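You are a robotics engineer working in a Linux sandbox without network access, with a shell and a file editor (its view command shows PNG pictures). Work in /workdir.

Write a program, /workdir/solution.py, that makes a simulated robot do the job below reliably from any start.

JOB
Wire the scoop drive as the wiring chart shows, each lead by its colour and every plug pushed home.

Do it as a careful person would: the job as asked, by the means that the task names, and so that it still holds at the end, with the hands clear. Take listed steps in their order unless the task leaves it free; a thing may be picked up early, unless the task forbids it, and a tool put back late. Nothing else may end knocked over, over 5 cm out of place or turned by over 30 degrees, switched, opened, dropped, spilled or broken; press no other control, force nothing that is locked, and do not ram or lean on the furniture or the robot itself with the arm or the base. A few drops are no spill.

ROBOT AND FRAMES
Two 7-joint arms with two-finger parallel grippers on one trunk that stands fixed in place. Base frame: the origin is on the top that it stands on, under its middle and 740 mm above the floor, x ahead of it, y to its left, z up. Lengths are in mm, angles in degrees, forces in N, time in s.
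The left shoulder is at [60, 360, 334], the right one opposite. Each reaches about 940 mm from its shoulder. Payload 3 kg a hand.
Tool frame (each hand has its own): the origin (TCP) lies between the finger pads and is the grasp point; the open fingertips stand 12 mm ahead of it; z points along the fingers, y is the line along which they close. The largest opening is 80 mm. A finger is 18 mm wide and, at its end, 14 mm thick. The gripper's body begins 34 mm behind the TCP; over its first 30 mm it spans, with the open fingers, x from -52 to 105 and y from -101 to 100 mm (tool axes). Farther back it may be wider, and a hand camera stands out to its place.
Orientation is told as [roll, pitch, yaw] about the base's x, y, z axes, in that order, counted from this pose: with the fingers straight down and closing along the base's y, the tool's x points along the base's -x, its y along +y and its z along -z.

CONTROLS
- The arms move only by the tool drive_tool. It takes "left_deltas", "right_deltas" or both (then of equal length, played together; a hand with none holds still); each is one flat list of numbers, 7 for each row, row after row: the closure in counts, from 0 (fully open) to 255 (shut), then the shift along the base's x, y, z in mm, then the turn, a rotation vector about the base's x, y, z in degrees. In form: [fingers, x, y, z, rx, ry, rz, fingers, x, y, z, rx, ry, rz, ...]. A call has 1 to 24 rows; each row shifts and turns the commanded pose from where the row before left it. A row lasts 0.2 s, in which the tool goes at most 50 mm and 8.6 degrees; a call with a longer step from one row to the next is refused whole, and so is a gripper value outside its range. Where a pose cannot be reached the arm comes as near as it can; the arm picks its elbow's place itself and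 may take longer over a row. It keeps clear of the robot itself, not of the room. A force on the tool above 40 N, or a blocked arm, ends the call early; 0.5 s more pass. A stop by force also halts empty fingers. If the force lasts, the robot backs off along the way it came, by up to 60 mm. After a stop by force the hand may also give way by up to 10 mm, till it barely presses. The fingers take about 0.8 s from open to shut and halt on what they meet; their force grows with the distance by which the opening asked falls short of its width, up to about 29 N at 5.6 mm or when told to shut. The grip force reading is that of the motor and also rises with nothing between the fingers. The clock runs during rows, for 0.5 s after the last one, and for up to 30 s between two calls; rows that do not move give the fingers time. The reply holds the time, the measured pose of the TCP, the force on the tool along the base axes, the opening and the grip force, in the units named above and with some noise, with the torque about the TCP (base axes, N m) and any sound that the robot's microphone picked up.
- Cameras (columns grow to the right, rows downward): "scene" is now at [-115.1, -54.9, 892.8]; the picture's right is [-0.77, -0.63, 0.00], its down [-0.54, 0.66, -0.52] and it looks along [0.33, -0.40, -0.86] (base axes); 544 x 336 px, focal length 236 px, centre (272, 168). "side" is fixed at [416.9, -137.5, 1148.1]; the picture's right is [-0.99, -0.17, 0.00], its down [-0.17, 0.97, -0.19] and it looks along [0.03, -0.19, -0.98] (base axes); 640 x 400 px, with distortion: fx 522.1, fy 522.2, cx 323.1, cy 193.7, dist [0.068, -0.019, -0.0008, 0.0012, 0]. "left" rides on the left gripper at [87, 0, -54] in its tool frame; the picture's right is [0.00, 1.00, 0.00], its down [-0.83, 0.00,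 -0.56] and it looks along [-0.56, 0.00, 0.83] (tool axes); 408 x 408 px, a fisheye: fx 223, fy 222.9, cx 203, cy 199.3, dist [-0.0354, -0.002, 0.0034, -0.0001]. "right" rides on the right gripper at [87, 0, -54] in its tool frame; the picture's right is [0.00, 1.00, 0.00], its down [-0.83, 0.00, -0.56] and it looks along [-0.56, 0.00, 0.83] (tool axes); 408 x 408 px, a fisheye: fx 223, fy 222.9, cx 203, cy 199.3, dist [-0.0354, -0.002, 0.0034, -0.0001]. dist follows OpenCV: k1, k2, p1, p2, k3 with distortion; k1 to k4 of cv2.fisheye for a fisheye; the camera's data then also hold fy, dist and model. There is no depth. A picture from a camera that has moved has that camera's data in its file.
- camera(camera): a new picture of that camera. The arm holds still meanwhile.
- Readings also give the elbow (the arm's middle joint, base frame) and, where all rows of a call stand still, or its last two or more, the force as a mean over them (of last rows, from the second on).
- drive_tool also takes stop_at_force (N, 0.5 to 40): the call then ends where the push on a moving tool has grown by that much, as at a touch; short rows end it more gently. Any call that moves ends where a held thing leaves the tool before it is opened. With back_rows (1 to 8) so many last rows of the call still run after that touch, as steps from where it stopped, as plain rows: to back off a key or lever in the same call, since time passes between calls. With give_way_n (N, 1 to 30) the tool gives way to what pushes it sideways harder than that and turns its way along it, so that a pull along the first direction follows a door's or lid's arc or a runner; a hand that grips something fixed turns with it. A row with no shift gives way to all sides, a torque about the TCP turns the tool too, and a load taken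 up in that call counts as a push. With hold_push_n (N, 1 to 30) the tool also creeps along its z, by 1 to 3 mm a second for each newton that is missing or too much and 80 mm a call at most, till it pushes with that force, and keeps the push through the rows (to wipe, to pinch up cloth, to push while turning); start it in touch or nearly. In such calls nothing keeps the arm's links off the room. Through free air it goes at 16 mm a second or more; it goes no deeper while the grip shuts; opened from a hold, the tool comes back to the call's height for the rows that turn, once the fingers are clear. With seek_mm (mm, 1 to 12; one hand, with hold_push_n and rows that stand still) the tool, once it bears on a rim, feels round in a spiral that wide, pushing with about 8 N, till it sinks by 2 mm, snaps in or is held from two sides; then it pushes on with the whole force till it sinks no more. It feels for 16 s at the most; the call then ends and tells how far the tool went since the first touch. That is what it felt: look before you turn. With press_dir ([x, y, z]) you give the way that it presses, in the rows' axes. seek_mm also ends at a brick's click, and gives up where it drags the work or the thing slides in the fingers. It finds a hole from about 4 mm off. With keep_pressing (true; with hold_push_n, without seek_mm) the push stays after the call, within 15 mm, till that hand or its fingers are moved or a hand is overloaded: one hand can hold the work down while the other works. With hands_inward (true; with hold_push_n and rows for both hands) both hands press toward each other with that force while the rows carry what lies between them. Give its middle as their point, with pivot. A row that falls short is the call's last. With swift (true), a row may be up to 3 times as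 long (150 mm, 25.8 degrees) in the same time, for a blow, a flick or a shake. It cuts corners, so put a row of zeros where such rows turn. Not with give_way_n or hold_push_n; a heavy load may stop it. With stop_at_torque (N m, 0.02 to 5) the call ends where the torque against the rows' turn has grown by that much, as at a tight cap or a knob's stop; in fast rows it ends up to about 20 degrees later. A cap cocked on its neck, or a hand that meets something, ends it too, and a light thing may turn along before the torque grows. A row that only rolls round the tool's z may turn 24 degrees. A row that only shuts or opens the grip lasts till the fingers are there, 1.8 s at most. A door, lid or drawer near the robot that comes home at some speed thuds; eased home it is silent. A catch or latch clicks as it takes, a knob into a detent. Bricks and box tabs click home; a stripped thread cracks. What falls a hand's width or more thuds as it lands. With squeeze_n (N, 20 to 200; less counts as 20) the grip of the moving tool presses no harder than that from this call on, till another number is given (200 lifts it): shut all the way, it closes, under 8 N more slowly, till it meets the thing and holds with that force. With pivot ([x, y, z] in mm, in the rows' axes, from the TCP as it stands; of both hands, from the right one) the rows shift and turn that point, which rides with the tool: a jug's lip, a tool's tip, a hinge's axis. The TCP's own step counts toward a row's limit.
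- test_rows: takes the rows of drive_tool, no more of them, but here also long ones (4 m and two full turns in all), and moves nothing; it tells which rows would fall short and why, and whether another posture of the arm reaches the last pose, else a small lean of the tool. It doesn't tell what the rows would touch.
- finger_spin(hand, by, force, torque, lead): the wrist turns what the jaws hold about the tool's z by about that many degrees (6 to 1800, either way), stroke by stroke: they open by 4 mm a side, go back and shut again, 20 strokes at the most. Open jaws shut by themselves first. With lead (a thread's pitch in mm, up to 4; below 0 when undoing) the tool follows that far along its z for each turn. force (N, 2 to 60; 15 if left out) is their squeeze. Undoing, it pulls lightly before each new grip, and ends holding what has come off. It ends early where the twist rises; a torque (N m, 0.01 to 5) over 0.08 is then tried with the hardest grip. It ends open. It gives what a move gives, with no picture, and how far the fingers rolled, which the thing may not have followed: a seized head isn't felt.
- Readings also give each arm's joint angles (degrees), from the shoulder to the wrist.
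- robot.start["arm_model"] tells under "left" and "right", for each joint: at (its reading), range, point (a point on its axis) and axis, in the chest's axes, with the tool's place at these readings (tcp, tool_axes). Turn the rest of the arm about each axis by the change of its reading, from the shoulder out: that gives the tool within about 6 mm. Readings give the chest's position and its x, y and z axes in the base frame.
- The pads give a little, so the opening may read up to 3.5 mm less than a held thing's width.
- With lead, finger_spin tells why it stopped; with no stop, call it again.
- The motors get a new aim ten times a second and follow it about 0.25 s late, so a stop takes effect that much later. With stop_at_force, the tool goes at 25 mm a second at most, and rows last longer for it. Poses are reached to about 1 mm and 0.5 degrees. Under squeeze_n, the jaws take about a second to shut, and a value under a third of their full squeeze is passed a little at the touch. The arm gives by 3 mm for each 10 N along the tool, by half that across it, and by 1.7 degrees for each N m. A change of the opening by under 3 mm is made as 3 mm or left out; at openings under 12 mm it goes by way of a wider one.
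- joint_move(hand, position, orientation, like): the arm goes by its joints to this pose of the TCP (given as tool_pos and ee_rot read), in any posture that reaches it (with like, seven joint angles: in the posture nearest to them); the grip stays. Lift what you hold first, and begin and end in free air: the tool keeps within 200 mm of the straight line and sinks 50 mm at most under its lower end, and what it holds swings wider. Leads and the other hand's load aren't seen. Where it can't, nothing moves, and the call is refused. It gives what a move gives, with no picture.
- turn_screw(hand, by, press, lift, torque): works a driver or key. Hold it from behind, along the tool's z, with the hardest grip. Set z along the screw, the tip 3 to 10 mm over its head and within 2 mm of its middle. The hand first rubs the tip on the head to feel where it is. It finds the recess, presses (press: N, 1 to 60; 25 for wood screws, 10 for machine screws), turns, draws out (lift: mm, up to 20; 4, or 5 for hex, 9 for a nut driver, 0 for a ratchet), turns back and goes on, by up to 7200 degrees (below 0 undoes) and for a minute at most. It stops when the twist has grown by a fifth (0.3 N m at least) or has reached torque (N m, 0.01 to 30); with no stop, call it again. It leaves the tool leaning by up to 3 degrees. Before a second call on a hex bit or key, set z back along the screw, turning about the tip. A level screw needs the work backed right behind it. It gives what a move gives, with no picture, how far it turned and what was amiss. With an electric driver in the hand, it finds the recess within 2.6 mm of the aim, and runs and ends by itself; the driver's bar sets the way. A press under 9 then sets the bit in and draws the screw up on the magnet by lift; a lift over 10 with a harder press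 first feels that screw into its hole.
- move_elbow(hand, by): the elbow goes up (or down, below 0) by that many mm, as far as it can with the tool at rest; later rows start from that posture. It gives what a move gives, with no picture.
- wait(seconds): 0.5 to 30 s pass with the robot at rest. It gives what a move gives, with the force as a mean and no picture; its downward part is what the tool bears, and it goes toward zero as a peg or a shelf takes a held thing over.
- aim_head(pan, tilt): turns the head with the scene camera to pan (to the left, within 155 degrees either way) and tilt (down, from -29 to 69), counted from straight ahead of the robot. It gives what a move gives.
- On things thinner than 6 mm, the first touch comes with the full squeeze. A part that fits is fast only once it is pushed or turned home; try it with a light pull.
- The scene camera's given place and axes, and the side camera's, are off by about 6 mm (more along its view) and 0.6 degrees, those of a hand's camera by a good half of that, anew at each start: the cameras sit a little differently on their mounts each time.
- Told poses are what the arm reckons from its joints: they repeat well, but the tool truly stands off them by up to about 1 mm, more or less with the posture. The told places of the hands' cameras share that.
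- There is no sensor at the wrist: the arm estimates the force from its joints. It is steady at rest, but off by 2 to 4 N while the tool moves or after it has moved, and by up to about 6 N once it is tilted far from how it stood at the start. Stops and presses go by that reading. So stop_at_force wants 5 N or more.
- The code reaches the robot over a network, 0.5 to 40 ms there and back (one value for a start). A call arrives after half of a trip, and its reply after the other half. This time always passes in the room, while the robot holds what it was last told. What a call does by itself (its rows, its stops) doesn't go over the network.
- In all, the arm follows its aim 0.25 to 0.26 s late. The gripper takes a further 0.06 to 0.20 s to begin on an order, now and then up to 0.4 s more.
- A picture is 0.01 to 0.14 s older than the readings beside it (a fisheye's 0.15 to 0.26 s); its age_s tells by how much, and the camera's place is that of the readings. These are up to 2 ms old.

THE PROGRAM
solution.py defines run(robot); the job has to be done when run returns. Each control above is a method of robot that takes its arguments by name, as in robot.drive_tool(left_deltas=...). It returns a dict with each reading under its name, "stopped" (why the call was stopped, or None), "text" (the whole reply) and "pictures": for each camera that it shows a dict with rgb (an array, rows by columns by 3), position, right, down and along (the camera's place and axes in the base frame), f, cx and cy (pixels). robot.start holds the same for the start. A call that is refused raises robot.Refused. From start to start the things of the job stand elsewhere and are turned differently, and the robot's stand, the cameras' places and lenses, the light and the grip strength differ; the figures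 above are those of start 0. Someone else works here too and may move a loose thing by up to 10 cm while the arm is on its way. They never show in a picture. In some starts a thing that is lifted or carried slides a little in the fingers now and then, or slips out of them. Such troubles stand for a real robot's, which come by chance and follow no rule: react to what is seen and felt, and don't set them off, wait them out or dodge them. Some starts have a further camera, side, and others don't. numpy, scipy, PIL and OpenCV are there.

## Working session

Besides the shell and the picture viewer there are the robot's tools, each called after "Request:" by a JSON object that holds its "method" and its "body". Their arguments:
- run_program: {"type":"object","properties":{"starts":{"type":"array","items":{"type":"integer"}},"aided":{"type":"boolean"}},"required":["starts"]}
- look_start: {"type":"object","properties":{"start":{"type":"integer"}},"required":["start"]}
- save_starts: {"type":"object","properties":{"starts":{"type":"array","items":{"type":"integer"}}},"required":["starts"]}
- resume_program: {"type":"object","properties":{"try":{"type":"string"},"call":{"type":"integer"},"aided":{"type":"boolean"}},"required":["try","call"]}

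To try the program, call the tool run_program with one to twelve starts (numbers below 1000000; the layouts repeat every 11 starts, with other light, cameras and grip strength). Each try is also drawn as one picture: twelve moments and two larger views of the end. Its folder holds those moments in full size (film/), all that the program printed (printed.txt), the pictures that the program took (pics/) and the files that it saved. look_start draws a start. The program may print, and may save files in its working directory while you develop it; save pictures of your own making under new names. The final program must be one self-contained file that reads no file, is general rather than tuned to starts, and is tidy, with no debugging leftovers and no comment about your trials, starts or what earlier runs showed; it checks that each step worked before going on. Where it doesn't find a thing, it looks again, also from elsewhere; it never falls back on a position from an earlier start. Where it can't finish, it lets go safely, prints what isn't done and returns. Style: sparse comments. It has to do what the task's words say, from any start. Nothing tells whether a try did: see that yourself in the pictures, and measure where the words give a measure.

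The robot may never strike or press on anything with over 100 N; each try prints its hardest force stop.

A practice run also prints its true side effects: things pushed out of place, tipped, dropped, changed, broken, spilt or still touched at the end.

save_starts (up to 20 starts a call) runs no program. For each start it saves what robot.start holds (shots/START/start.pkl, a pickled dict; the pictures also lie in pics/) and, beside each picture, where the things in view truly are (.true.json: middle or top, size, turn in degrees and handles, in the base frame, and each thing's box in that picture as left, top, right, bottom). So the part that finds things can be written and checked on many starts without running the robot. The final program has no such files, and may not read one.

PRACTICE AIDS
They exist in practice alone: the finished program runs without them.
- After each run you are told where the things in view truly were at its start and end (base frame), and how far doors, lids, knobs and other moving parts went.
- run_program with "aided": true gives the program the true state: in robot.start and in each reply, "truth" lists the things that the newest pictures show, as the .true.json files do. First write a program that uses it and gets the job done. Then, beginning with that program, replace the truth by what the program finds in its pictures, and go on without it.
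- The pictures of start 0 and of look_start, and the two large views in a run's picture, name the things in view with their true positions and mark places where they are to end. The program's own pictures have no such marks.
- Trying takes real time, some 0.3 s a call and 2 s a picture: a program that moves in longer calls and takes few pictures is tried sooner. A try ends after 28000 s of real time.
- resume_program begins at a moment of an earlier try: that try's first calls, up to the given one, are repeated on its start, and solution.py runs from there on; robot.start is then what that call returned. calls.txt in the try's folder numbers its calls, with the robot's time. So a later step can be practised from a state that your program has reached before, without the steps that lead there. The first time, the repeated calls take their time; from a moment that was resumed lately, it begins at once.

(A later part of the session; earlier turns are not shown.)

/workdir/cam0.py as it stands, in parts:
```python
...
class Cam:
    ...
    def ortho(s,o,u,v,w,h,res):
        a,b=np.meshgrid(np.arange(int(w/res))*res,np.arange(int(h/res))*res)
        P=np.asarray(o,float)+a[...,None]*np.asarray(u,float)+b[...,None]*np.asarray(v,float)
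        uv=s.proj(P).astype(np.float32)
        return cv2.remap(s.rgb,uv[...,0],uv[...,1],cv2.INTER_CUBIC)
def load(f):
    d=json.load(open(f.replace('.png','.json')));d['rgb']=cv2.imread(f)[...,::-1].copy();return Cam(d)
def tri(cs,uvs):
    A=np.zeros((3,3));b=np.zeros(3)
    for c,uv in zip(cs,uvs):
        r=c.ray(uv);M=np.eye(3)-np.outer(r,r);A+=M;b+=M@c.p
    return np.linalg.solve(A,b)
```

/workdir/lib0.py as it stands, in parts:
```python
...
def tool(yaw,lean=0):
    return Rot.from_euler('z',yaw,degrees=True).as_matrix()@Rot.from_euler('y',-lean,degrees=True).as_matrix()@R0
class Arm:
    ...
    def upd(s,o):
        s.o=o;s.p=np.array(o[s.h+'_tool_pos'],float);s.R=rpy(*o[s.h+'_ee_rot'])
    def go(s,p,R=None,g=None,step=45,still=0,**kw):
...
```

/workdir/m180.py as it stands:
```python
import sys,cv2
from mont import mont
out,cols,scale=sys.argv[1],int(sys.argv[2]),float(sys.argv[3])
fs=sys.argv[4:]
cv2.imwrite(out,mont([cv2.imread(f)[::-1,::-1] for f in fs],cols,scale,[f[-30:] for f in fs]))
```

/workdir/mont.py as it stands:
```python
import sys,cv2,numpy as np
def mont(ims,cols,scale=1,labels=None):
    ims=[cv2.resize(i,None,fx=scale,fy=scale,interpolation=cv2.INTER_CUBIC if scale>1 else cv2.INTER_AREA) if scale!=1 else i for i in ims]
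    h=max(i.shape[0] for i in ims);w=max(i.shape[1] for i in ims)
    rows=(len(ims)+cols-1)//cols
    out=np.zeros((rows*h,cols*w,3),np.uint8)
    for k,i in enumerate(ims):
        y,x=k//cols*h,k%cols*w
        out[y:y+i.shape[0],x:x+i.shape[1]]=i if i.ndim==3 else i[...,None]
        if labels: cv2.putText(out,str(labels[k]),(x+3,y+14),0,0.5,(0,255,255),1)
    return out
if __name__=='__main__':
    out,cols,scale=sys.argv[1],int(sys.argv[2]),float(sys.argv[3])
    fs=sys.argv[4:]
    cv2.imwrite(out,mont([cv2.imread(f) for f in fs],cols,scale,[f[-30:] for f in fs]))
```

```bash
cd /workdir; cat > solution.py <<'E'
exec(open('/workdir/lib0.py').read())
def look(p,target,up=(0,0,1)):
    # tool rotation so that the camera looks along target-p; returns TCP,R for camera at p
    a=np.array(target,float)-p;a/=np.linalg.norm(a)
    r=np.cross(up,a);r/=np.linalg.norm(r);d=np.cross(a,r)
    C=np.array([[0,1,0],[-.829,0,-.559],[-.559,0,.829]]).T
    R=np.array([r,d,a]).T@C.T
    return np.array(p,float)-R@[87,0,-54],R
def run(robot):
    a=Arm(robot,'right');l=Arm(robot,'left')
    a.go([450,-450,300],tool(90,35))
    l.go([480,-100,420],tool(0,0))
    l.go([480,-200,400],tool(0,0))
    a.go([450,-450,420],tool(90,56))
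    robot.camera(camera='right')
    l.go([480,-200,400],tool(90,0))
    robot.camera(camera='right')
    l.go([480,-200,400],tool(-90,0),g=200)
    robot.camera(camera='right')
    l.go([450,-100,450],tool(0,0),g=0)
    a.go([450,-400,300],tool(120,45))
    robot.camera(camera='right')
    a.go([500,-400,200],tool(135,45))
    robot.camera(camera='right')
    a.go([500,-400,200],tool(0,0))
    # plug close-ups
    for (x,y,yaw) in [(687,-418,-3),(543,-320,183),(472,-196,166),(397,-256,-6),(827,-286,-14)]:
        d=np.array([np.cos(np.radians(yaw)),np.sin(np.radians(yaw)),0]);c=np.array([x,y,7])
        w=yaw-180 if yaw>90 else yaw
        e=np.array([np.cos(np.radians(w)),np.sin(np.radians(w)),0])
        a.go(c+[0,0,100],tool(w,0))
        a.go(c+e*50+[0,0,25],tool(w,0));robot.camera(camera='right')
        a.go(c+e*(15 if yaw>90 else 110)+[0,0,15],tool(w,0));robot.camera(camera='right')
        a.go(c+[0,0,100],tool(w,0))
E
```

```text
(no output)
```

Request:
{"method": "run_program", "body": {"starts": [0]}}

```text
start 0: the program ran to its end; ended at 52 s after 45 calls; force stops 2, the hardest at 40 N; side effects: none; picture: runs/004_start0/film.png
truly, at the start (base frame, mm): red lead middle [143.0, -237.0, 4.0]; red plug middle [-13.0, -255.0, 7.0], turned 99.0 degrees; red plug middle [297.0, -208.0, 7.0], turned -81.0 degrees; orange lead middle [240.0, -240.0, 3.0]; orange plug middle [85.0, -225.0, 7.0], turned 84.0 degrees; orange plug middle [397.0, -256.0, 7.0], turned -96.0 degrees; black lead middle [650.0, -241.0, 3.0]; black plug middle [472.0, -196.0, 6.0], turned 76.0 degrees; black plug middle [827.0, -286.0, 6.0], turned -104.0 degrees; green lead middle [729.0, -311.0, 3.0]; green plug middle [543.0, -320.0, 6.0],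 turned 93.0 degrees; green plug middle [916.0, -301.0, 6.0], turned -87.0 degrees; blue lead middle [459.0, -407.0, 3.0]; blue plug middle [231.0, -396.0, 7.0], turned 87.0 degrees; blue plug middle [687.0, -418.0, 7.0], turned -93.0 degrees; wiring chart middle [496.0, 33.0, 140.0], turned 0.0 degrees
truly, at the end (base frame, mm): red lead middle [143.0, -237.0, 4.0]; red plug middle [-13.0, -255.0, 7.0], turned 99.0 degrees; red plug middle [297.0, -208.0, 7.0], turned -81.0 degrees; orange lead middle [240.0, -240.0, 3.0]; orange plug middle [85.0, -225.0, 7.0], turned 84.0 degrees; orange plug middle [397.0, -256.0, 7.0], turned -96.0 degrees; black lead middle [650.0, -241.0, 3.0]; black plug middle [472.0, -196.0, 6.0], turned 76.0 degrees; black plug middle [827.0, -286.0, 6.0], turned -104.0 degrees; green lead middle [729.0, -311.0, 3.0]; green plug middle [543.0, -320.0, 6.0], turned 93.0 degrees; green plug middle [916.0, -301.0, 6.0], turned -87.0 degrees; blue lead middle [459.0, -407.0, 3.0]; blue plug middle [231.0, -396.0, 7.0], turned 87.0 degrees; blue plug middle [687.0, -418.0, 7.0], turned -93.0 degrees; wiring chart middle [496.0, 33.0, 140.0], turned 0.0 degrees

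right go [ 592.9 -317.4   32. ] -> [ 593.1 -317.    31.1] [0.0, 0.2, 3.3] None [0.4, -1.1, 1.1] 80.0 [15.8, 30.8, -9.7, 128.0, 13.3, 22.3, -8.1] []
right go [ 558.  -319.2   22. ] -> [ 557.9 -319.4   22.2] [0.0, -0.1, 3.3] None [1.7, 0.0, 2.5] 80.0 [15.5, 28.7, -8.7, 134.8, 14.2, 17.2, -9.0] []
right go [ 543 -320  107] -> [ 542.8 -320.3  106.7] [0.0, 0.0, 2.8] None [1.6, 0.9, 0.3] 80.0 [20.0, 13.9, -14.3, 140.5, 7.7, 26.3, -3.6] []
right go [ 472 -196  107] -> [ 472.3 -195.7  107.1] [0.0, -0.1, -14.1] None [2.1, 0.7, 0.1] 80.0 [34.3, 8.7, -11.8, 148.2, 4.3, 23.2, 32.8] []
right go [ 520.5 -208.1   32. ] -> [ 488.6 -199.2   82.3] [0.2, 0.0, -14.0] stopped in row 3 (right hand): the force on the tool passed its limit at 40 N (the readings are from after the stop); the commanded pose is now the measured one [0.8, -0.5, 4.4] 79.8 [32.2, 14.5, -10.3, 145.2, 7.7, 20.6, 28.9] []
right go [ 486.6 -199.6   22. ] -> [ 489.4 -198.5   81.2] [1.6, -0.1, -13.7] stopped in row 2 (right hand): the force on the tool passed its limit at 40 N (the readings are from after the stop); the commanded pose is now the measured one [0.5, 0.2, -0.3] 80.0 [30.4, 14.6, -8.6, 145.5, 10.4, 19.3, 26.1] []
right go [ 472 -196  107] -> [ 471.  -196.3  106.8] [-0.4, -0.4, -14.2] None [1.4, 0.3, -0.4] 80.0 [34.6, 8.6, -12.1, 148.5, 3.1, 23.1, 34.0] []
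right go [ 397 -256  107] -> [ 396.2 -255.7  107.1] [-0.2, 0.1, -6.0] None [-0.4, -0.9, 0.7] 80.0 [30.9, -2.9, -14.3, 164.7, -2.9, 18.3, 25.3] []
right go [ 446.7 -261.2   32. ] -> [ 448.2 -261.4   31.9] [0.1, 0.1, -6.0] None [0.9, 0.4, 1.3] 80.0 [24.2, 18.6, -6.6, 153.3, 14.9, 8.5, 9.1] []
right go [ 506.4 -267.5   22. ] -> [ 506.6 -267.2   22.6] [0.0, 0.2, -5.9] None [-0.3, -1.9, 0.0] 80.0 [21.5, 24.8, -7.2, 142.9, 13.8, 13.0, 7.5] []
right go [ 397 -256  107] -> [ 397.3 -255.9  107.5] [0.0, 0.0, -6.0] None [2.4, 0.9, 1.0] 80.0 [31.5, -2.9, -15.0, 164.7, -2.3, 18.2, 24.7] []
right go [ 827 -286  107] -> [ 827.  -285.3  106.8] [0.0, 0.0, -13.9] None [-0.9, 0.3, 0.8] 80.0 [11.4, 57.4, -9.4, 63.4, 9.2, 59.9, 15.5] []
right go [ 875.5 -298.1   32. ] -> [ 860.9 -295.3   51.6] [0.1, -0.1, -13.9] None [1.2, 0.3, 0.1] 80.0 [6.8, 82.6, -8.3, 24.9, 8.7, 72.7, 17.0] []
right go [ 933.7 -312.6   22. ] -> [ 861.1 -295.1   52.3] [0.1, -0.2, -13.9] None [1.1, 0.4, 0.1] 80.0 [6.8, 82.5, -8.3, 24.9, 8.7, 72.7, 17.0] []
right go [ 827 -286  107] -> [ 827.  -286.9  106.1] [-0.2, 0.1, -14.0] None [2.0, 1.0, 0.3] 80.0 [9.4, 57.3, -6.3, 63.2, 5.9, 60.0, 17.0] []
```

```bash
cd /workdir; ls runs/004_start0/pics/*right.png | tr '\n' ' '; head -14 runs/004_start0/printed.txt; F=($(ls runs/004_start0/pics/*right.png)); python3 m180.py v/a.png 3 1.5 ${F[@]:1:5}; python3 m180.py v/b.png 3 1.5 ${F[@]:6:4} ${F[@]:12:2}
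```

```text
runs/004_start0/pics/000_right.png runs/004_start0/pics/006_right.png runs/004_start0/pics/009_right.png runs/004_start0/pics/012_right.png runs/004_start0/pics/015_right.png runs/004_start0/pics/018_right.png runs/004_start0/pics/023_right.png runs/004_start0/pics/025_right.png runs/004_start0/pics/030_right.png runs/004_start0/pics/032_right.png runs/004_start0/pics/036_right.png runs/004_start0/pics/039_right.png runs/004_start0/pics/043_right.png runs/004_start0/pics/045_right.png runs/004_start0/pics/050_right.png runs/004_start0/pics/053_right.png right go [ 450 -450  300] -> [ 450.  -450.7  300.1] [0.3, -35.0, 89.9] None [1.1, -1.1, 0.3] 80.0 [2.7, -16.2, -27.9, 140.6, 25.7, 71.0, -125.5] []
left go [ 480 -100  420] -> [ 479.6 -100.   419.8] [0.2, 0.2, 0.1] None [0.5, 0.5, -0.2] 80.0 [40.5, 11.4, 8.0, 90.8, -1.6, 78.1, 48.8] []
left go [ 480 -200  400] -> [ 480.6 -200.   400.8] [-0.3, 0.0, 0.1] None [1.2, -0.2, 0.3] 80.0 [46.0, 28.0, 9.9, 69.7, -4.6, 82.4, 55.5] []
right go [ 450 -450  420] -> [ 449.6 -450.5  420.2] [-0.4, -55.7, 90.3] None [0.8, -0.3, -0.3] 80.0 [3.5, -16.3, -35.2, 127.3, 38.0, 96.4, -124.5] []
left go [ 480 -200  400] -> [ 480.4 -199.   399.3] [0.3, -0.4, 89.6] None [-0.1, 0.1, 0.0] 80.0 [95.9, 57.2, -85.6, 65.4, 58.0, 100.1, 118.6] []
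left go [ 480 -200  400] -> [ 479.1 -200.   398.6] [-0.3, 0.3, -89.7] None [1.2, 0.2, -1.0] 17.4 [92.4, 44.0, -65.7, 67.3, 39.2, 91.2, -54.5] []
left go [ 450 -100  450] -> [ 450.7 -100.2  451.3] [-0.2, -0.2, 0.1] None [0.9, -0.3, -0.7] 79.9 [115.9, 42.1, -94.3, 89.0, 42.2, 93.4, 23.6] []
right go [ 450 -400  300] -> [ 450.1 -399.2  299.8] [0.1, -45.4, 119.8] None [1.7, -1.5, -0.2] 80.0 [10.6, -4.2, -30.1, 129.3, 25.9, 91.2, -146.9] []
right go [ 500 -400  200] -> [ 499.8 -400.2  199.6] [-0.1, -45.2, 135.2] None [0.3, -1.2, 1.8] 80.0 [10.5, 17.7, -26.5, 118.4, 26.6, 89.2, -164.1] []
right go [ 500 -400  200] -> [ 500.2 -400.5  200.3] [-0.2, -0.2, -0.4] None [-0.2, -0.1, 0.6] 80.0 [11.4, -6.0, -16.8, 147.4, -3.1, 38.2, -2.6] []
right go [ 687 -418  107] -> [ 686.7 -417.4  106.5] [0.1, 0.6, -2.6] None [1.7, 0.9, 1.4] 80.0 [8.7, 32.8, -14.7, 108.7, 12.2, 40.7, -10.5] []
right go [ 736.9 -420.6   32. ] -> [ 737.9 -421.3   32.7] [0.0, 0.0, -3.1] None [0.0, 1.0, -0.4] 80.0 [5.7, 48.2, -12.1, 93.6, 14.1, 39.7, -10.4] []
right go [ 796.8 -423.8   22. ] -> [ 795.9 -423.2   21.5] [0.0, 0.1, -3.1] None [-0.8, 0.2, -1.7] 80.0 [3.5, 59.4, -11.5, 73.9, 13.3, 48.2, -8.3] []
right go [ 687 -418  107] -> [ 687.2 -418.4  106.6] [0.0, -0.2, -3.1] None [0.2, 0.0, 0.8] 80.0 [7.9, 32.4, -13.8, 109.3, 11.6, 39.4, -9.7] []
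```

View /workdir/v/a.png

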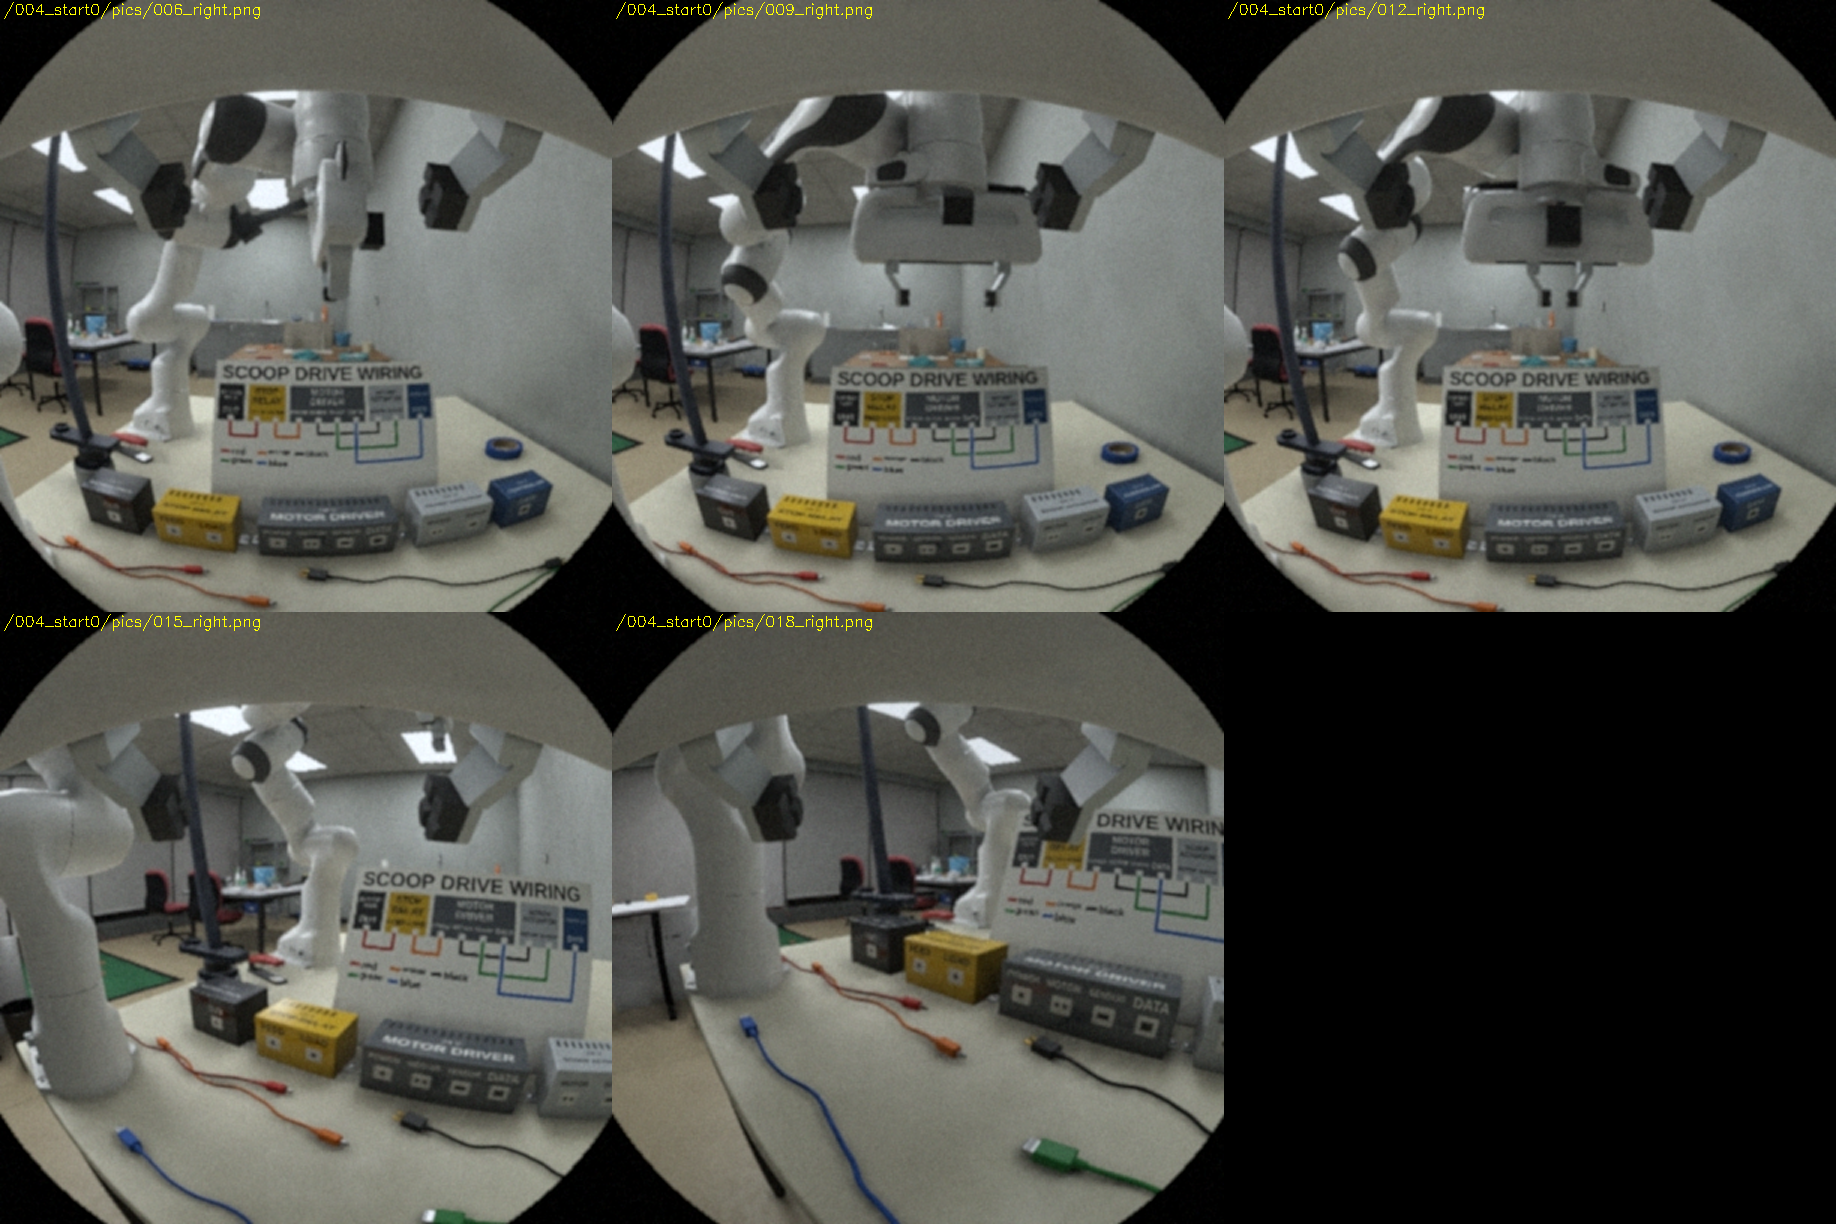

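View /workdir/v/b.png

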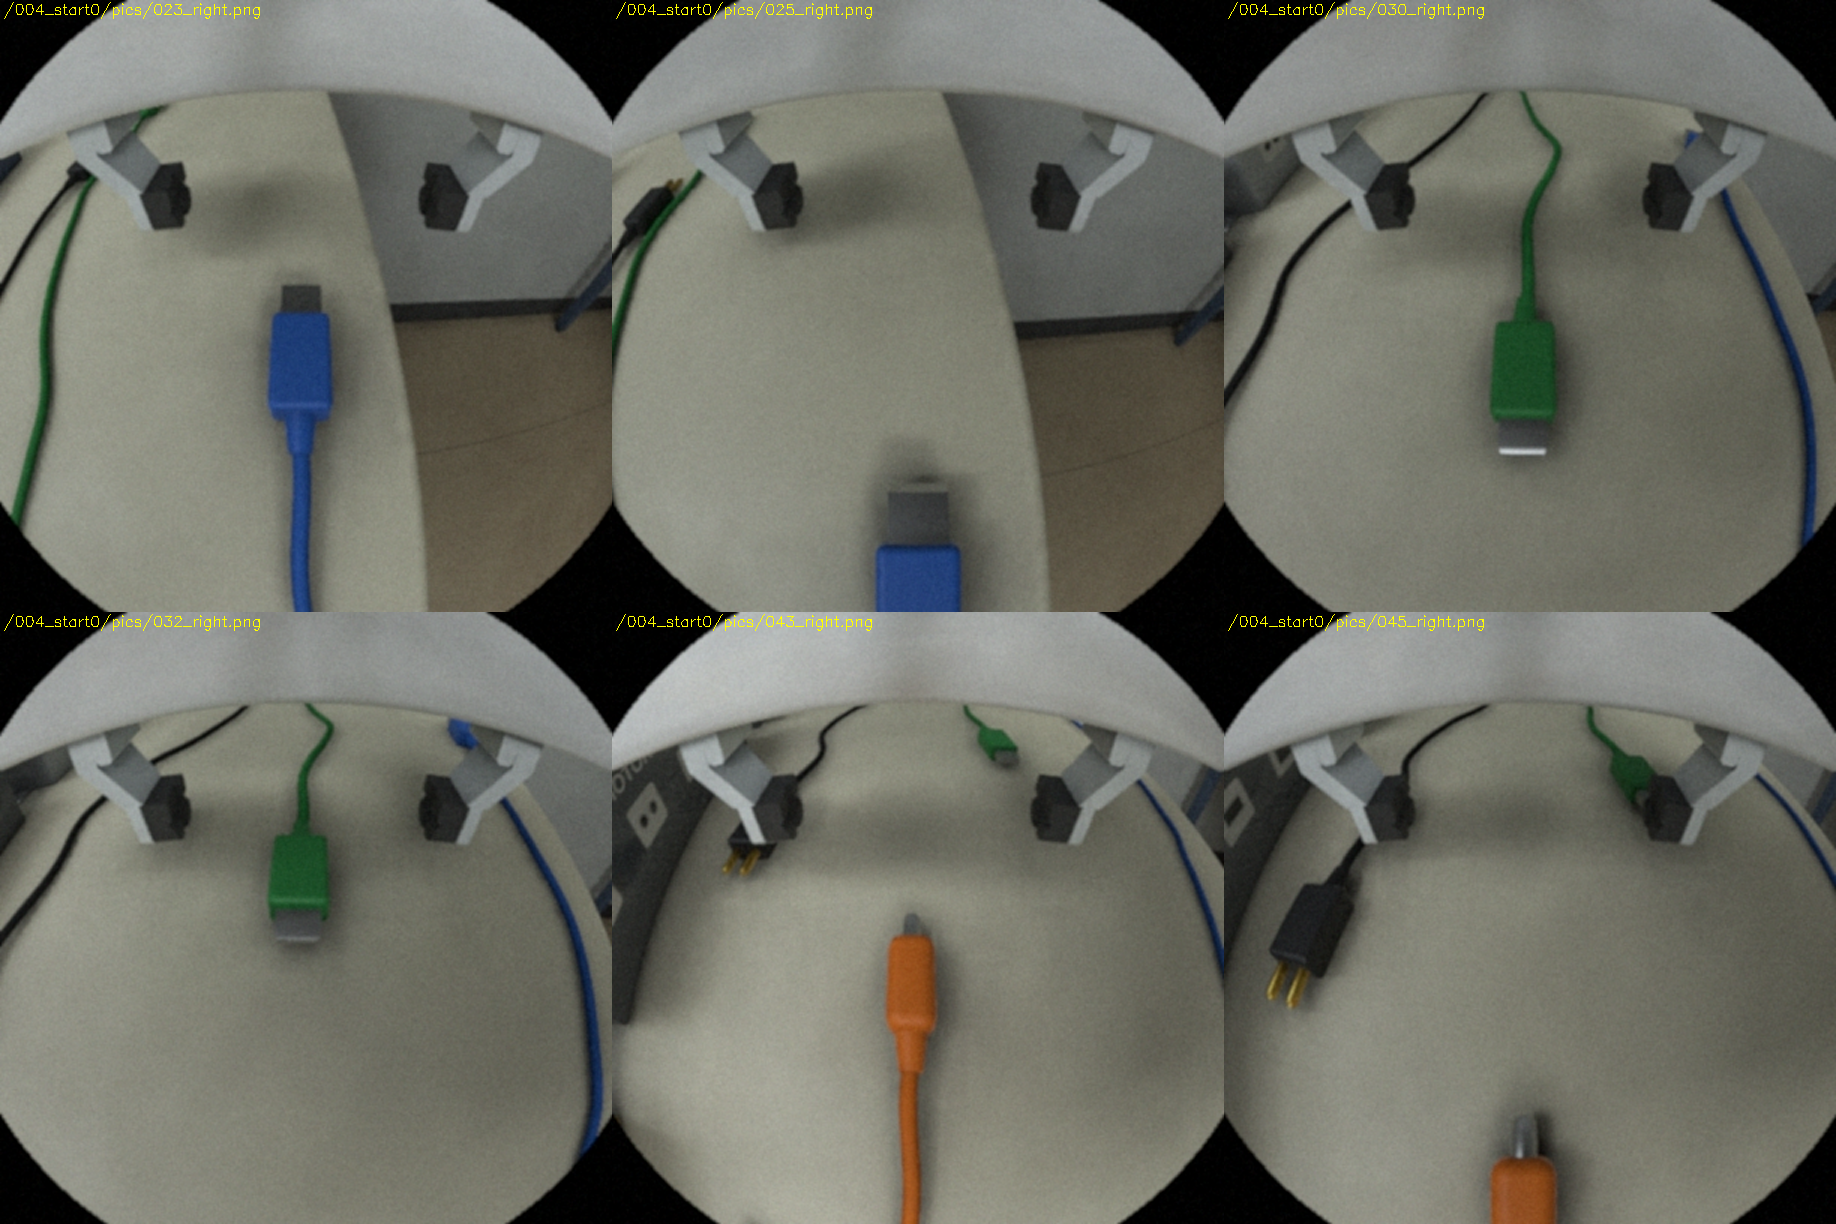

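```bash
cd /workdir; cat > t.py <<'E'
from cam0 import *
from mont import mont
L=lambda n:load(f'runs/004_start0/pics/{n:03d}_right.png')
def grid(im,o,res,step,sx=1,sy=-1):
    im=im[...,::-1].copy();h,w=im.shape[:2]
    for k in range(-400,400,step):
        x=int((k-o[0])*sx/res);y=int((k-o[1])*sy/res)
        if 0<=x<w: im[::6,x]=(0,255,255);cv2.putText(im,str(k),(x,12),0,.35,(0,0,255))
        if 0<=y<h: im[y,::6]=(0,255,255);cv2.putText(im,str(k),(0,y),0,.35,(0,0,255))
    return im
a=grid(L(6).ortho([480.6-130,-200,400.8+150],[1,0,0],[0,0,-1],260,180,.4),(-130,150),.4,20)
b=grid(L(9).ortho([480.4-130,-199,399.3+150],[1,0,0],[0,0,-1],260,180,.4),(-130,150),.4,20)
c=grid(L(12).ortho([479.1-130,-200,398.6+150],[1,0,0],[0,0,-1],260,180,.4),(-130,150),.4,20)
ims=[]
for n,(x,y,yaw),z in [(23,(687,-418,-3),13),(25,(687,-418,-3),10),(30,(543,-320,183),10),(43,(397,-256,-6),11),(45,(397,-256,-6),7),(45,(472,-196,166),7)]:
    d=np.array([np.cos(np.radians(yaw)),np.sin(np.radians(yaw)),0]);e=np.array([-d[1],d[0],0])
    ims.append(grid(L(n).ortho(np.array([x,y,z])-d*40+e*20,d,-e,78,40,.12),(-40,20),.12,5))
cv2.imwrite('v/a.png',np.vstack([mont([a,b,c],3),mont(ims,3)]))
print(tri([L(6),L(18)],[(407-np.array([85,420])/1.5),(407-np.array([880-612,870-612])/1.5)]))
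E
python3 t.py
```

```text
[ 11.37819592 -23.39737572 159.9966083 ]
```

View /workdir/v/a.png

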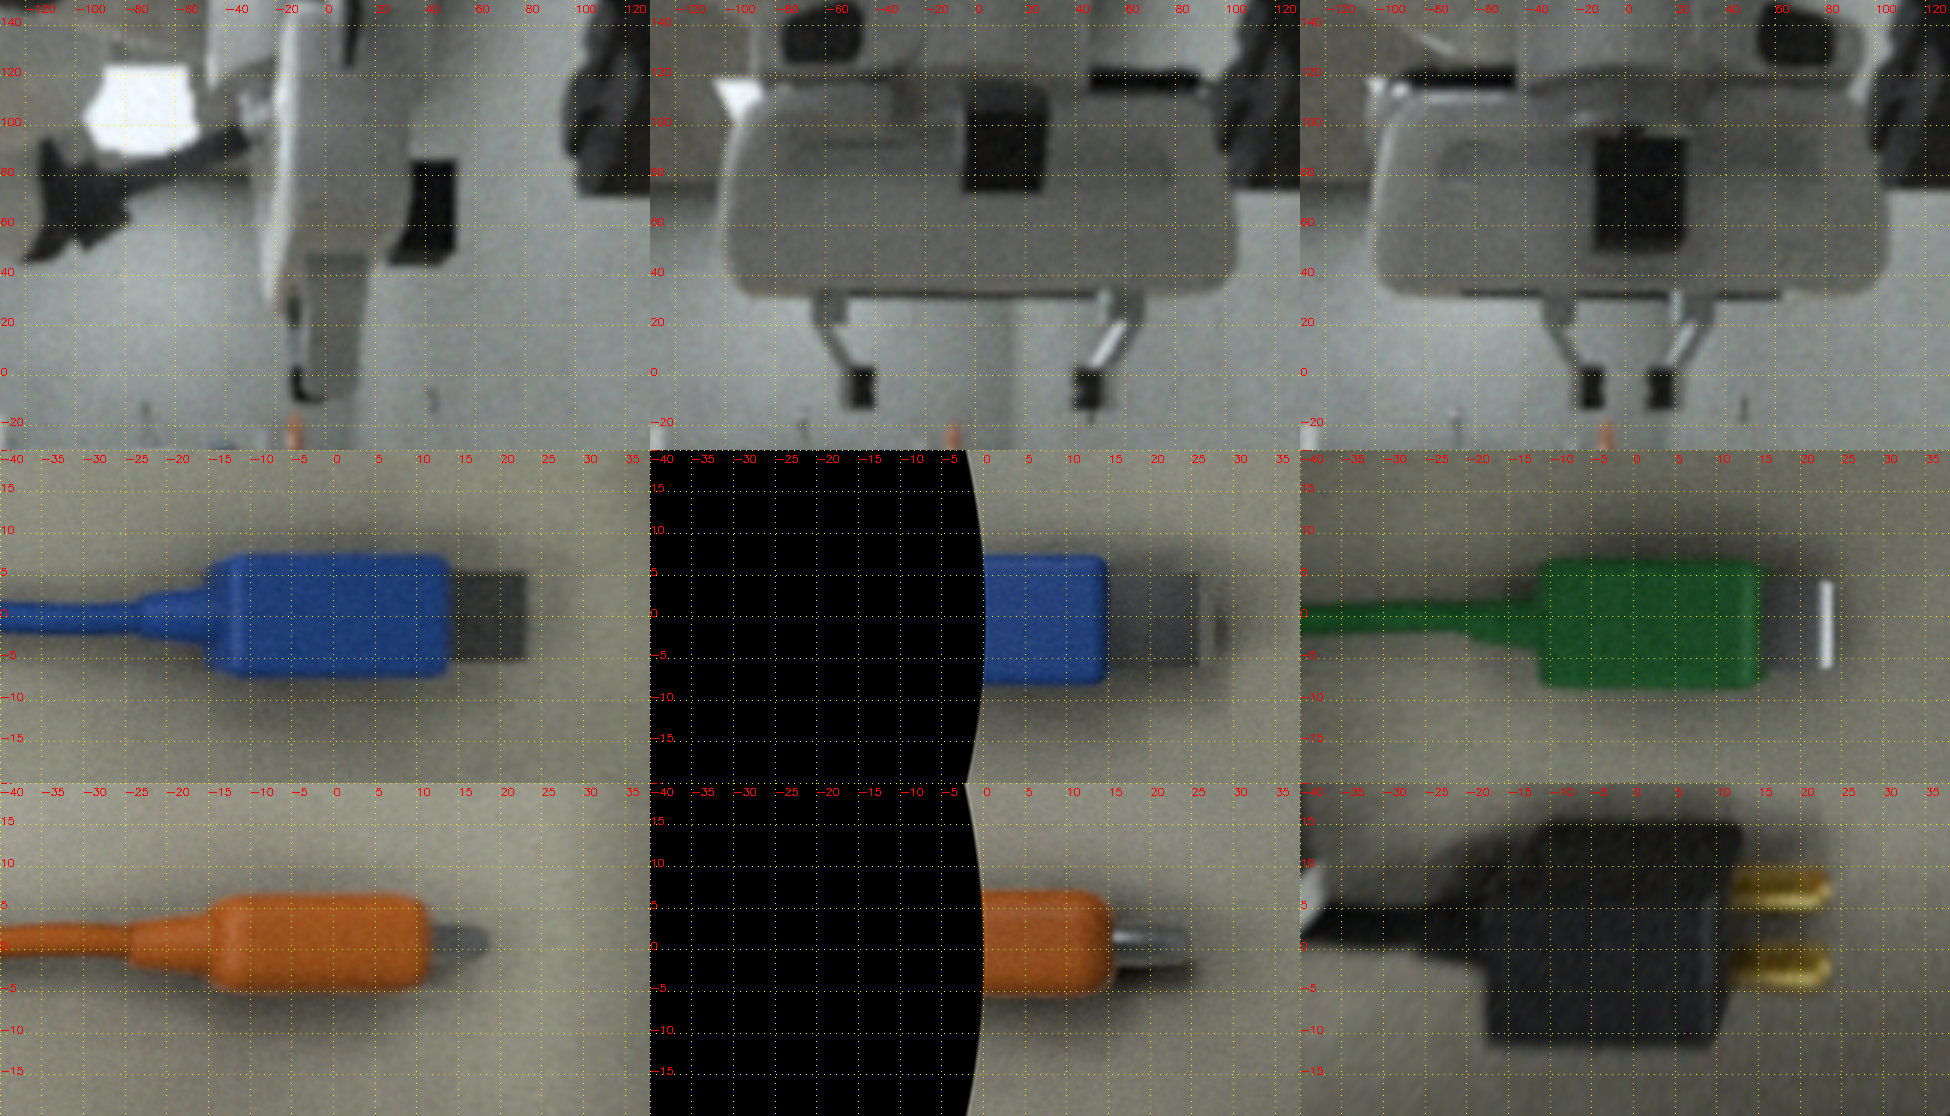

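```bash
cd /workdir; cat > solution.py <<'E'
exec(open('/workdir/lib0.py').read())
def tp(o,name):
    return [(t['centre'],t['yaw'],t['tilt']) for t in o.get('truth',{}).get('things',[]) if t['name']==name] if isinstance(o.get('truth'),dict) else [(t['centre'],t['yaw'],t['tilt']) for t in o.get('truth',[]) if t['name']==name]
def run(robot):
    a=Arm(robot,'right')
    def pic():
        o=robot.camera(camera='right');print('   ',tp(o,'green plug'))
    c=np.array([543,-320,5.5]);yaw=183;d=np.array([np.cos(np.radians(yaw)),np.sin(np.radians(yaw)),0])
    R=tool(yaw,16)
    a.go([480,-350,200],tool(90,0))
    a.go(c+[0,0,60],R,g=140)
    pic()
    p=c-d*3;p[2]=15.5
    a.go(p,R);a.go(p,R)
    pic()
    o=a.go(p,R,g=255,still=3);print(o['text'])
    pic()
    a.go(p+[0,0,40],R)
    pic()
    R=tool(90,16)
    a.go([517,-200,45],R)
    pic()
    a.go([517,-182,39.5],R);a.go([517,-182,39.5],R)
    pic()
    o=a.go([517,-160,39.5],R,stop_at_force=8);print(o['text'])
    pic()
    o=robot.drive_tool(right_deltas=[255,0,0,0,0,0,0]*5,hold_push_n=22,seek_mm=4,press_dir=[0,1,0]);print(o['text']);a.upd(o)
    pic()
    o=a.go(a.p+[0,-1.5,0],R,still=3);print(o['text'])
    o=a.go(a.p,R,g=160,still=3)
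    pic()
    a.go(a.p+[0,-10,50],R)
    pic()
    a.go(a.p+[0,40,60],tool(90,0))
    pic()
    robot.camera(camera='side')
E
```

```text
(no output)
```

Request:
{"method": "run_program", "body": {"starts": [0], "aided": true}}

```text
start 0: the program ran to its end; ended at 30 s after 27 calls; force stops 0; side effects: none; picture: runs/005_start0/film.png
truly, at the start (base frame, mm): red lead middle [143.0, -237.0, 4.0]; red plug middle [-13.0, -255.0, 7.0], turned 99.0 degrees; red plug middle [297.0, -208.0, 7.0], turned -81.0 degrees; orange lead middle [240.0, -240.0, 3.0]; orange plug middle [85.0, -225.0, 7.0], turned 84.0 degrees; orange plug middle [397.0, -256.0, 7.0], turned -96.0 degrees; black lead middle [650.0, -241.0, 3.0]; black plug middle [472.0, -196.0, 6.0], turned 76.0 degrees; black plug middle [827.0, -286.0, 6.0], turned -104.0 degrees; green lead middle [729.0, -311.0, 3.0]; green plug middle [543.0, -320.0, 6.0], turned 93.0 degrees; green plug middle [916.0, -301.0, 6.0], turned -87.0 degrees; blue lead middle [459.0, -407.0, 3.0]; blue plug middle [231.0, -396.0, 7.0], turned 87.0 degrees; blue plug middle [687.0, -418.0, 7.0], turned -93.0 degrees; wiring chart middle [496.0, 33.0, 140.0], turned 0.0 degrees
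truly, at the end (base frame, mm): red lead middle [143.0, -237.0, 4.0]; red plug middle [-13.0, -255.0, 7.0], turned 99.0 degrees; red plug middle [297.0, -208.0, 7.0], turned -81.0 degrees; orange lead middle [240.0, -240.0, 3.0]; orange plug middle [85.0, -225.0, 7.0], turned 84.0 degrees; orange plug middle [397.0, -256.0, 7.0], turned -96.0 degrees; black lead middle [650.0, -241.0, 3.0]; black plug middle [472.0, -196.0, 6.0], turned 76.0 degrees; black plug middle [827.0, -286.0, 6.0], turned -104.0 degrees; green lead middle [625.0, -278.0, 11.0]; green plug middle [515.0, -164.0, 34.0], turned 0.0 degrees; green plug middle [803.0, -313.0, 6.0], turned -90.0 degrees; blue lead middle [459.0, -407.0, 3.0]; blue plug middle [231.0, -396.0, 7.0], turned 87.0 degrees; blue plug middle [687.0, -418.0, 7.0], turned -93.0 degrees; wiring chart middle [496.0, 33.0, 140.0], turned 0.0 degrees
t_elbow: [129.9, 299.2, 646.9]
right_tool_pos: [515.6, -167.3, 45.1]
right_ee_rot: [1.6, -14.4, 89.3]
right_force: [-0.5, -2.7, -1.5]
right_mean force: [-0.67, -9.03, -0.18]
right_wrist_torque: [0.22, -0.31, -0.12]
right_opening: 16.1
right_grasp_force: 29.4
right_joint angles: [12.7, 24.4, 10.1, 137.1, 34.0, 17.6, -100.2]
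right_elbow: [257.0, -301.2, 587.8]
right joints allow a turn about the tool's z of: [240.0, -180.0]
the right tool went since the first touch: [-1.8, 9.2, 5.7]
chest position: [0.3, 0.2, 334.1]
chest axes: [[1.0, 0.0001, 0.0], [-0.0001, 1.0, 0.0], [0.0, 0.0, 1.0]]
head pan, tilt: [-50.7, 58.9]
heard: snap
stopped in row 5 (right hand): it sank and bears again, or is held from two sides; the commanded pose is now the measured one
    [([515.0, -164.0, 34.0], 0.0, 89), ([803.0, -313.0, 6.0], -90.0, 90)]
right go [ 515.6 -168.8   45.1] -> [ 515.4 -167.6   44.6] [-0.1, -15.9, 90.2] None [0.0, 2.7, -2.7] 16.1 [9.7, 24.7, 13.3, 137.8, 37.6, 15.1, -104.9] []
clock: 26.1
left_tool_pos: [484.4, -13.8, 362.4]
left_ee_rot: [0.1, 0.2, 0.0]
left_force: [0.2, 0.2, 0.1]
left_mean force: [0.18, 0.18, 0.13]
left_wrist_torque: [-0.04, -0.08, 0.04]
left_opening: 80.0
left_grasp_force: 0.1
left_joint angles: [36.8, 1.9, 4.6, 111.6, -0.1, 66.7, 41.5]
left_elbow: [129.9, 299.2, 646.9]
right_tool_pos: [515.4, -167.6, 44.6]
right_ee_rot: [-0.1, -15.9, 90.2]
right_force: [0.0, 2.7, -2.7]
right_mean force: [0.03, 2.39, -2.25]
right_wrist_torque: [0.05, -0.18, -0.11]
right_opening: 16.1
right_grasp_force: 28.7
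right_joint angles: [9.7, 24.7, 13.3, 137.8, 37.6, 15.1, -104.9]
right_elbow: [258.9, -307.0, 588.1]
right joints allow a turn about the tool's z of: [240.0, -180.0]
chest position: [0.3, 0.1, 334.1]
chest axes: [[1.0, 0.0, 0.0], [0.0, 1.0, 0.0], [0.0, 0.0, 1.0]]
head pan, tilt: [-50.7, 58.9]
right go [ 515.4 -167.6   44.6] -> [ 515.5 -169.1   45.6] [0.2, -16.2, 89.7] None [1.6, 0.9, -1.2] 30.1 [9.1, 24.5, 13.6, 137.9, 38.1, 15.5, -105.1] []
    [([515.0, -164.0, 34.0], 0.0, 90), ([803.0, -313.0, 6.0], -90.0, 90)]
right go [ 515.5 -179.1   95.6] -> [ 515.3 -178.8   95.4] [-0.1, -15.8, 90.2] None [-0.8, 0.6, -1.1] 30.1 [9.9, 15.7, 11.1, 140.6, 33.7, 21.6, -100.9] []
    [([515.0, -164.0, 34.0], 0.0, 90), ([803.0, -313.0, 6.0], -90.0, 90)]
right go [ 515.3 -138.8  155.4] -> [ 515.8 -144.3  147.6] [0.2, -2.0, 89.8] None [0.6, 0.5, -1.7] 30.1 [24.1, 10.0, 0.9, 137.1, 3.3, 32.3, -67.6] []
    [([515.0, -164.0, 34.0], 0.0, 90), ([803.0, -313.0, 6.0], -90.0, 90)]
```

```bash
cd /workdir; R=$(ls -d runs/* | tail -1); grep -v -E '^(left|chest|head|right_elbow|right_joint|right joints)' $R/printed.txt;  F=($(ls $R/pics/*right.png)); python3 m180.py v/a.png 4 1.2 ${F[@]:1:12} $(ls $R/pics/*side.png | tail -1)
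```

```text
right go [ 480 -350  200] -> [ 480.2 -349.4  200.2] [-0.1, 0.1, 89.8] None [0.9, -0.9, 1.1] 80.0 [-0.5, -9.2, 2.1, 151.3, 0.3, 37.8, -88.5] []
right go [ 543.  -320.    65.5] -> [ 542.2 -320.9   65.9] [-0.1, -16.1, -176.7] None [0.3, 0.2, -0.4] 35.8 [-2.1, 24.1, 6.4, 128.0, -3.3, 44.2, -176.6] []
    [([543.0, -320.0, 6.0], 93.0, 90), ([916.0, -301.0, 6.0], -87.0, 90)]
right go [ 546.  -319.8   15.5] -> [ 545.6 -319.6   15.2] [0.3, -16.1, -177.5] None [1.0, 0.4, 2.0] 35.8 [-1.5, 31.6, 5.8, 125.7, -4.7, 39.0, -174.7] []
right go [ 546.  -319.8   15.5] -> [ 546.5 -320.1   15.3] [-0.2, -15.9, -176.8] None [1.3, 0.3, 2.0] 35.8 [-2.0, 31.7, 6.1, 125.6, -4.6, 38.9, -175.6] []
    [([543.0, -320.0, 6.0], 93.0, 90), ([916.0, -301.0, 6.0], -87.0, 90)]
right go [ 546.  -319.8   15.5] -> [ 546.  -319.6   16.2] [-0.2, -16.0, -176.8] None [1.7, -0.5, 3.4] 16.1 [-2.0, 31.5, 6.1, 125.8, -4.6, 39.0, -175.5] []
clock: 9.2
right_tool_pos: [546.0, -319.6, 16.2]
right_ee_rot: [-0.2, -16.0, -176.8]
right_force: [1.7, -0.5, 3.4]
right_mean force: [1.49, -0.44, 3.24]
right_wrist_torque: [-0.08, 0.12, -0.19]
right_opening: 16.1
right_grasp_force: 28.8
    [([543.0, -320.0, 6.0], 93.0, 90), ([916.0, -301.0, 6.0], -87.0, 90)]
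right go [ 546.  -319.8   55.5] -> [ 545.4 -320.3   55.5] [0.3, -15.8, -176.9] None [0.4, -0.3, -0.3] 16.1 [-2.6, 25.8, 6.9, 127.4, -4.4, 42.8, -175.4] []
    [([542.0, -320.0, 45.0], 93.0, 89), ([912.0, -302.0, 6.0], -86.0, 90)]
right go [ 517 -200   45] -> [ 516.4 -200.1   44.5] [-0.2, -16.0, 90.0] None [-0.1, -0.3, -0.6] 16.1 [6.9, 23.7, 12.5, 139.1, 39.7, 15.9, -110.0] []
    [([516.0, -197.0, 34.0], 0.0, 90), ([814.0, -312.0, 6.0], -86.0, 90)]
right go [ 517.  -182.    39.5] -> [ 517.9 -182.2   39.5] [-0.1, -16.1, 90.0] None [1.9, 0.2, 0.3] 16.1 [8.5, 25.2, 12.9, 137.7, 39.4, 15.3, -108.0] []
right go [ 517.  -182.    39.5] -> [ 516.2 -182.1   39.5] [-0.1, -16.1, 90.0] None [2.6, -0.1, 0.5] 16.1 [8.4, 25.2, 13.1, 138.0, 39.6, 15.1, -108.1] []
    [([516.0, -179.0, 29.0], 0.0, 90), ([809.0, -313.0, 6.0], -87.0, 90)]
right go [ 517.  -160.    39.5] -> [ 517.6 -176.8   39.6] [0.3, -15.8, 89.9] stopped in row 1 (right hand): the force on the tool changed by as much as was asked; the commanded pose now lies on the row's line, as far along as the tool got [1.5, -2.2, 0.7] 16.1 [9.6, 25.4, 12.4, 137.4, 38.5, 15.6, -106.4] []
clock: 15.7
right_tool_pos: [517.6, -176.8, 39.6]
right_ee_rot: [0.3, -15.8, 89.9]
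right_force: [1.5, -2.2, 0.7]
right_wrist_torque: [0.24, 0.14, -0.14]
right_opening: 16.1
right_grasp_force: 29.0
stopped in row 1 (right hand): the force on the tool changed by as much as was asked; the commanded pose now lies on the row's line, as far along as the tool got
    [([517.0, -173.0, 29.0], 0.0, 89), ([808.0, -313.0, 6.0], -88.0, 90)]
clock: 24.7
right_tool_pos: [515.6, -167.3, 45.1]
right_ee_rot: [1.6, -14.4, 89.3]
right_force: [-0.5, -2.7, -1.5]
right_mean force: [-0.67, -9.03, -0.18]
right_wrist_torque: [0.22, -0.31, -0.12]
right_opening: 16.1
right_grasp_force: 29.4
the right tool went since the first touch: [-1.8, 9.2, 5.7]
heard: snap
stopped in row 5 (right hand): it sank and bears again, or is held from two sides; the commanded pose is now the measured one
    [([515.0, -164.0, 34.0], 0.0, 89), ([803.0, -313.0, 6.0], -90.0, 90)]
right go [ 515.6 -168.8   45.1] -> [ 515.4 -167.6   44.6] [-0.1, -15.9, 90.2] None [0.0, 2.7, -2.7] 16.1 [9.7, 24.7, 13.3, 137.8, 37.6, 15.1, -104.9] []
clock: 26.1
right_tool_pos: [515.4, -167.6, 44.6]
right_ee_rot: [-0.1, -15.9, 90.2]
right_force: [0.0, 2.7, -2.7]
right_mean force: [0.03, 2.39, -2.25]
right_wrist_torque: [0.05, -0.18, -0.11]
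right_opening: 16.1
right_grasp_force: 28.7
right go [ 515.4 -167.6   44.6] -> [ 515.5 -169.1   45.6] [0.2, -16.2, 89.7] None [1.6, 0.9, -1.2] 30.1 [9.1, 24.5, 13.6, 137.9, 38.1, 15.5, -105.1] []
    [([515.0, -164.0, 34.0], 0.0, 90), ([803.0, -313.0, 6.0], -90.0, 90)]
right go [ 515.5 -179.1   95.6] -> [ 515.3 -178.8   95.4] [-0.1, -15.8, 90.2] None [-0.8, 0.6, -1.1] 30.1 [9.9, 15.7, 11.1, 140.6, 33.7, 21.6, -100.9] []
    [([515.0, -164.0, 34.0], 0.0, 90), ([803.0, -313.0, 6.0], -90.0, 90)]
right go [ 515.3 -138.8  155.4] -> [ 515.8 -144.3  147.6] [0.2, -2.0, 89.8] None [0.6, 0.5, -1.7] 30.1 [24.1, 10.0, 0.9, 137.1, 3.3, 32.3, -67.6] []
    [([515.0, -164.0, 34.0], 0.0, 90), ([803.0, -313.0, 6.0], -90.0, 90)]
```

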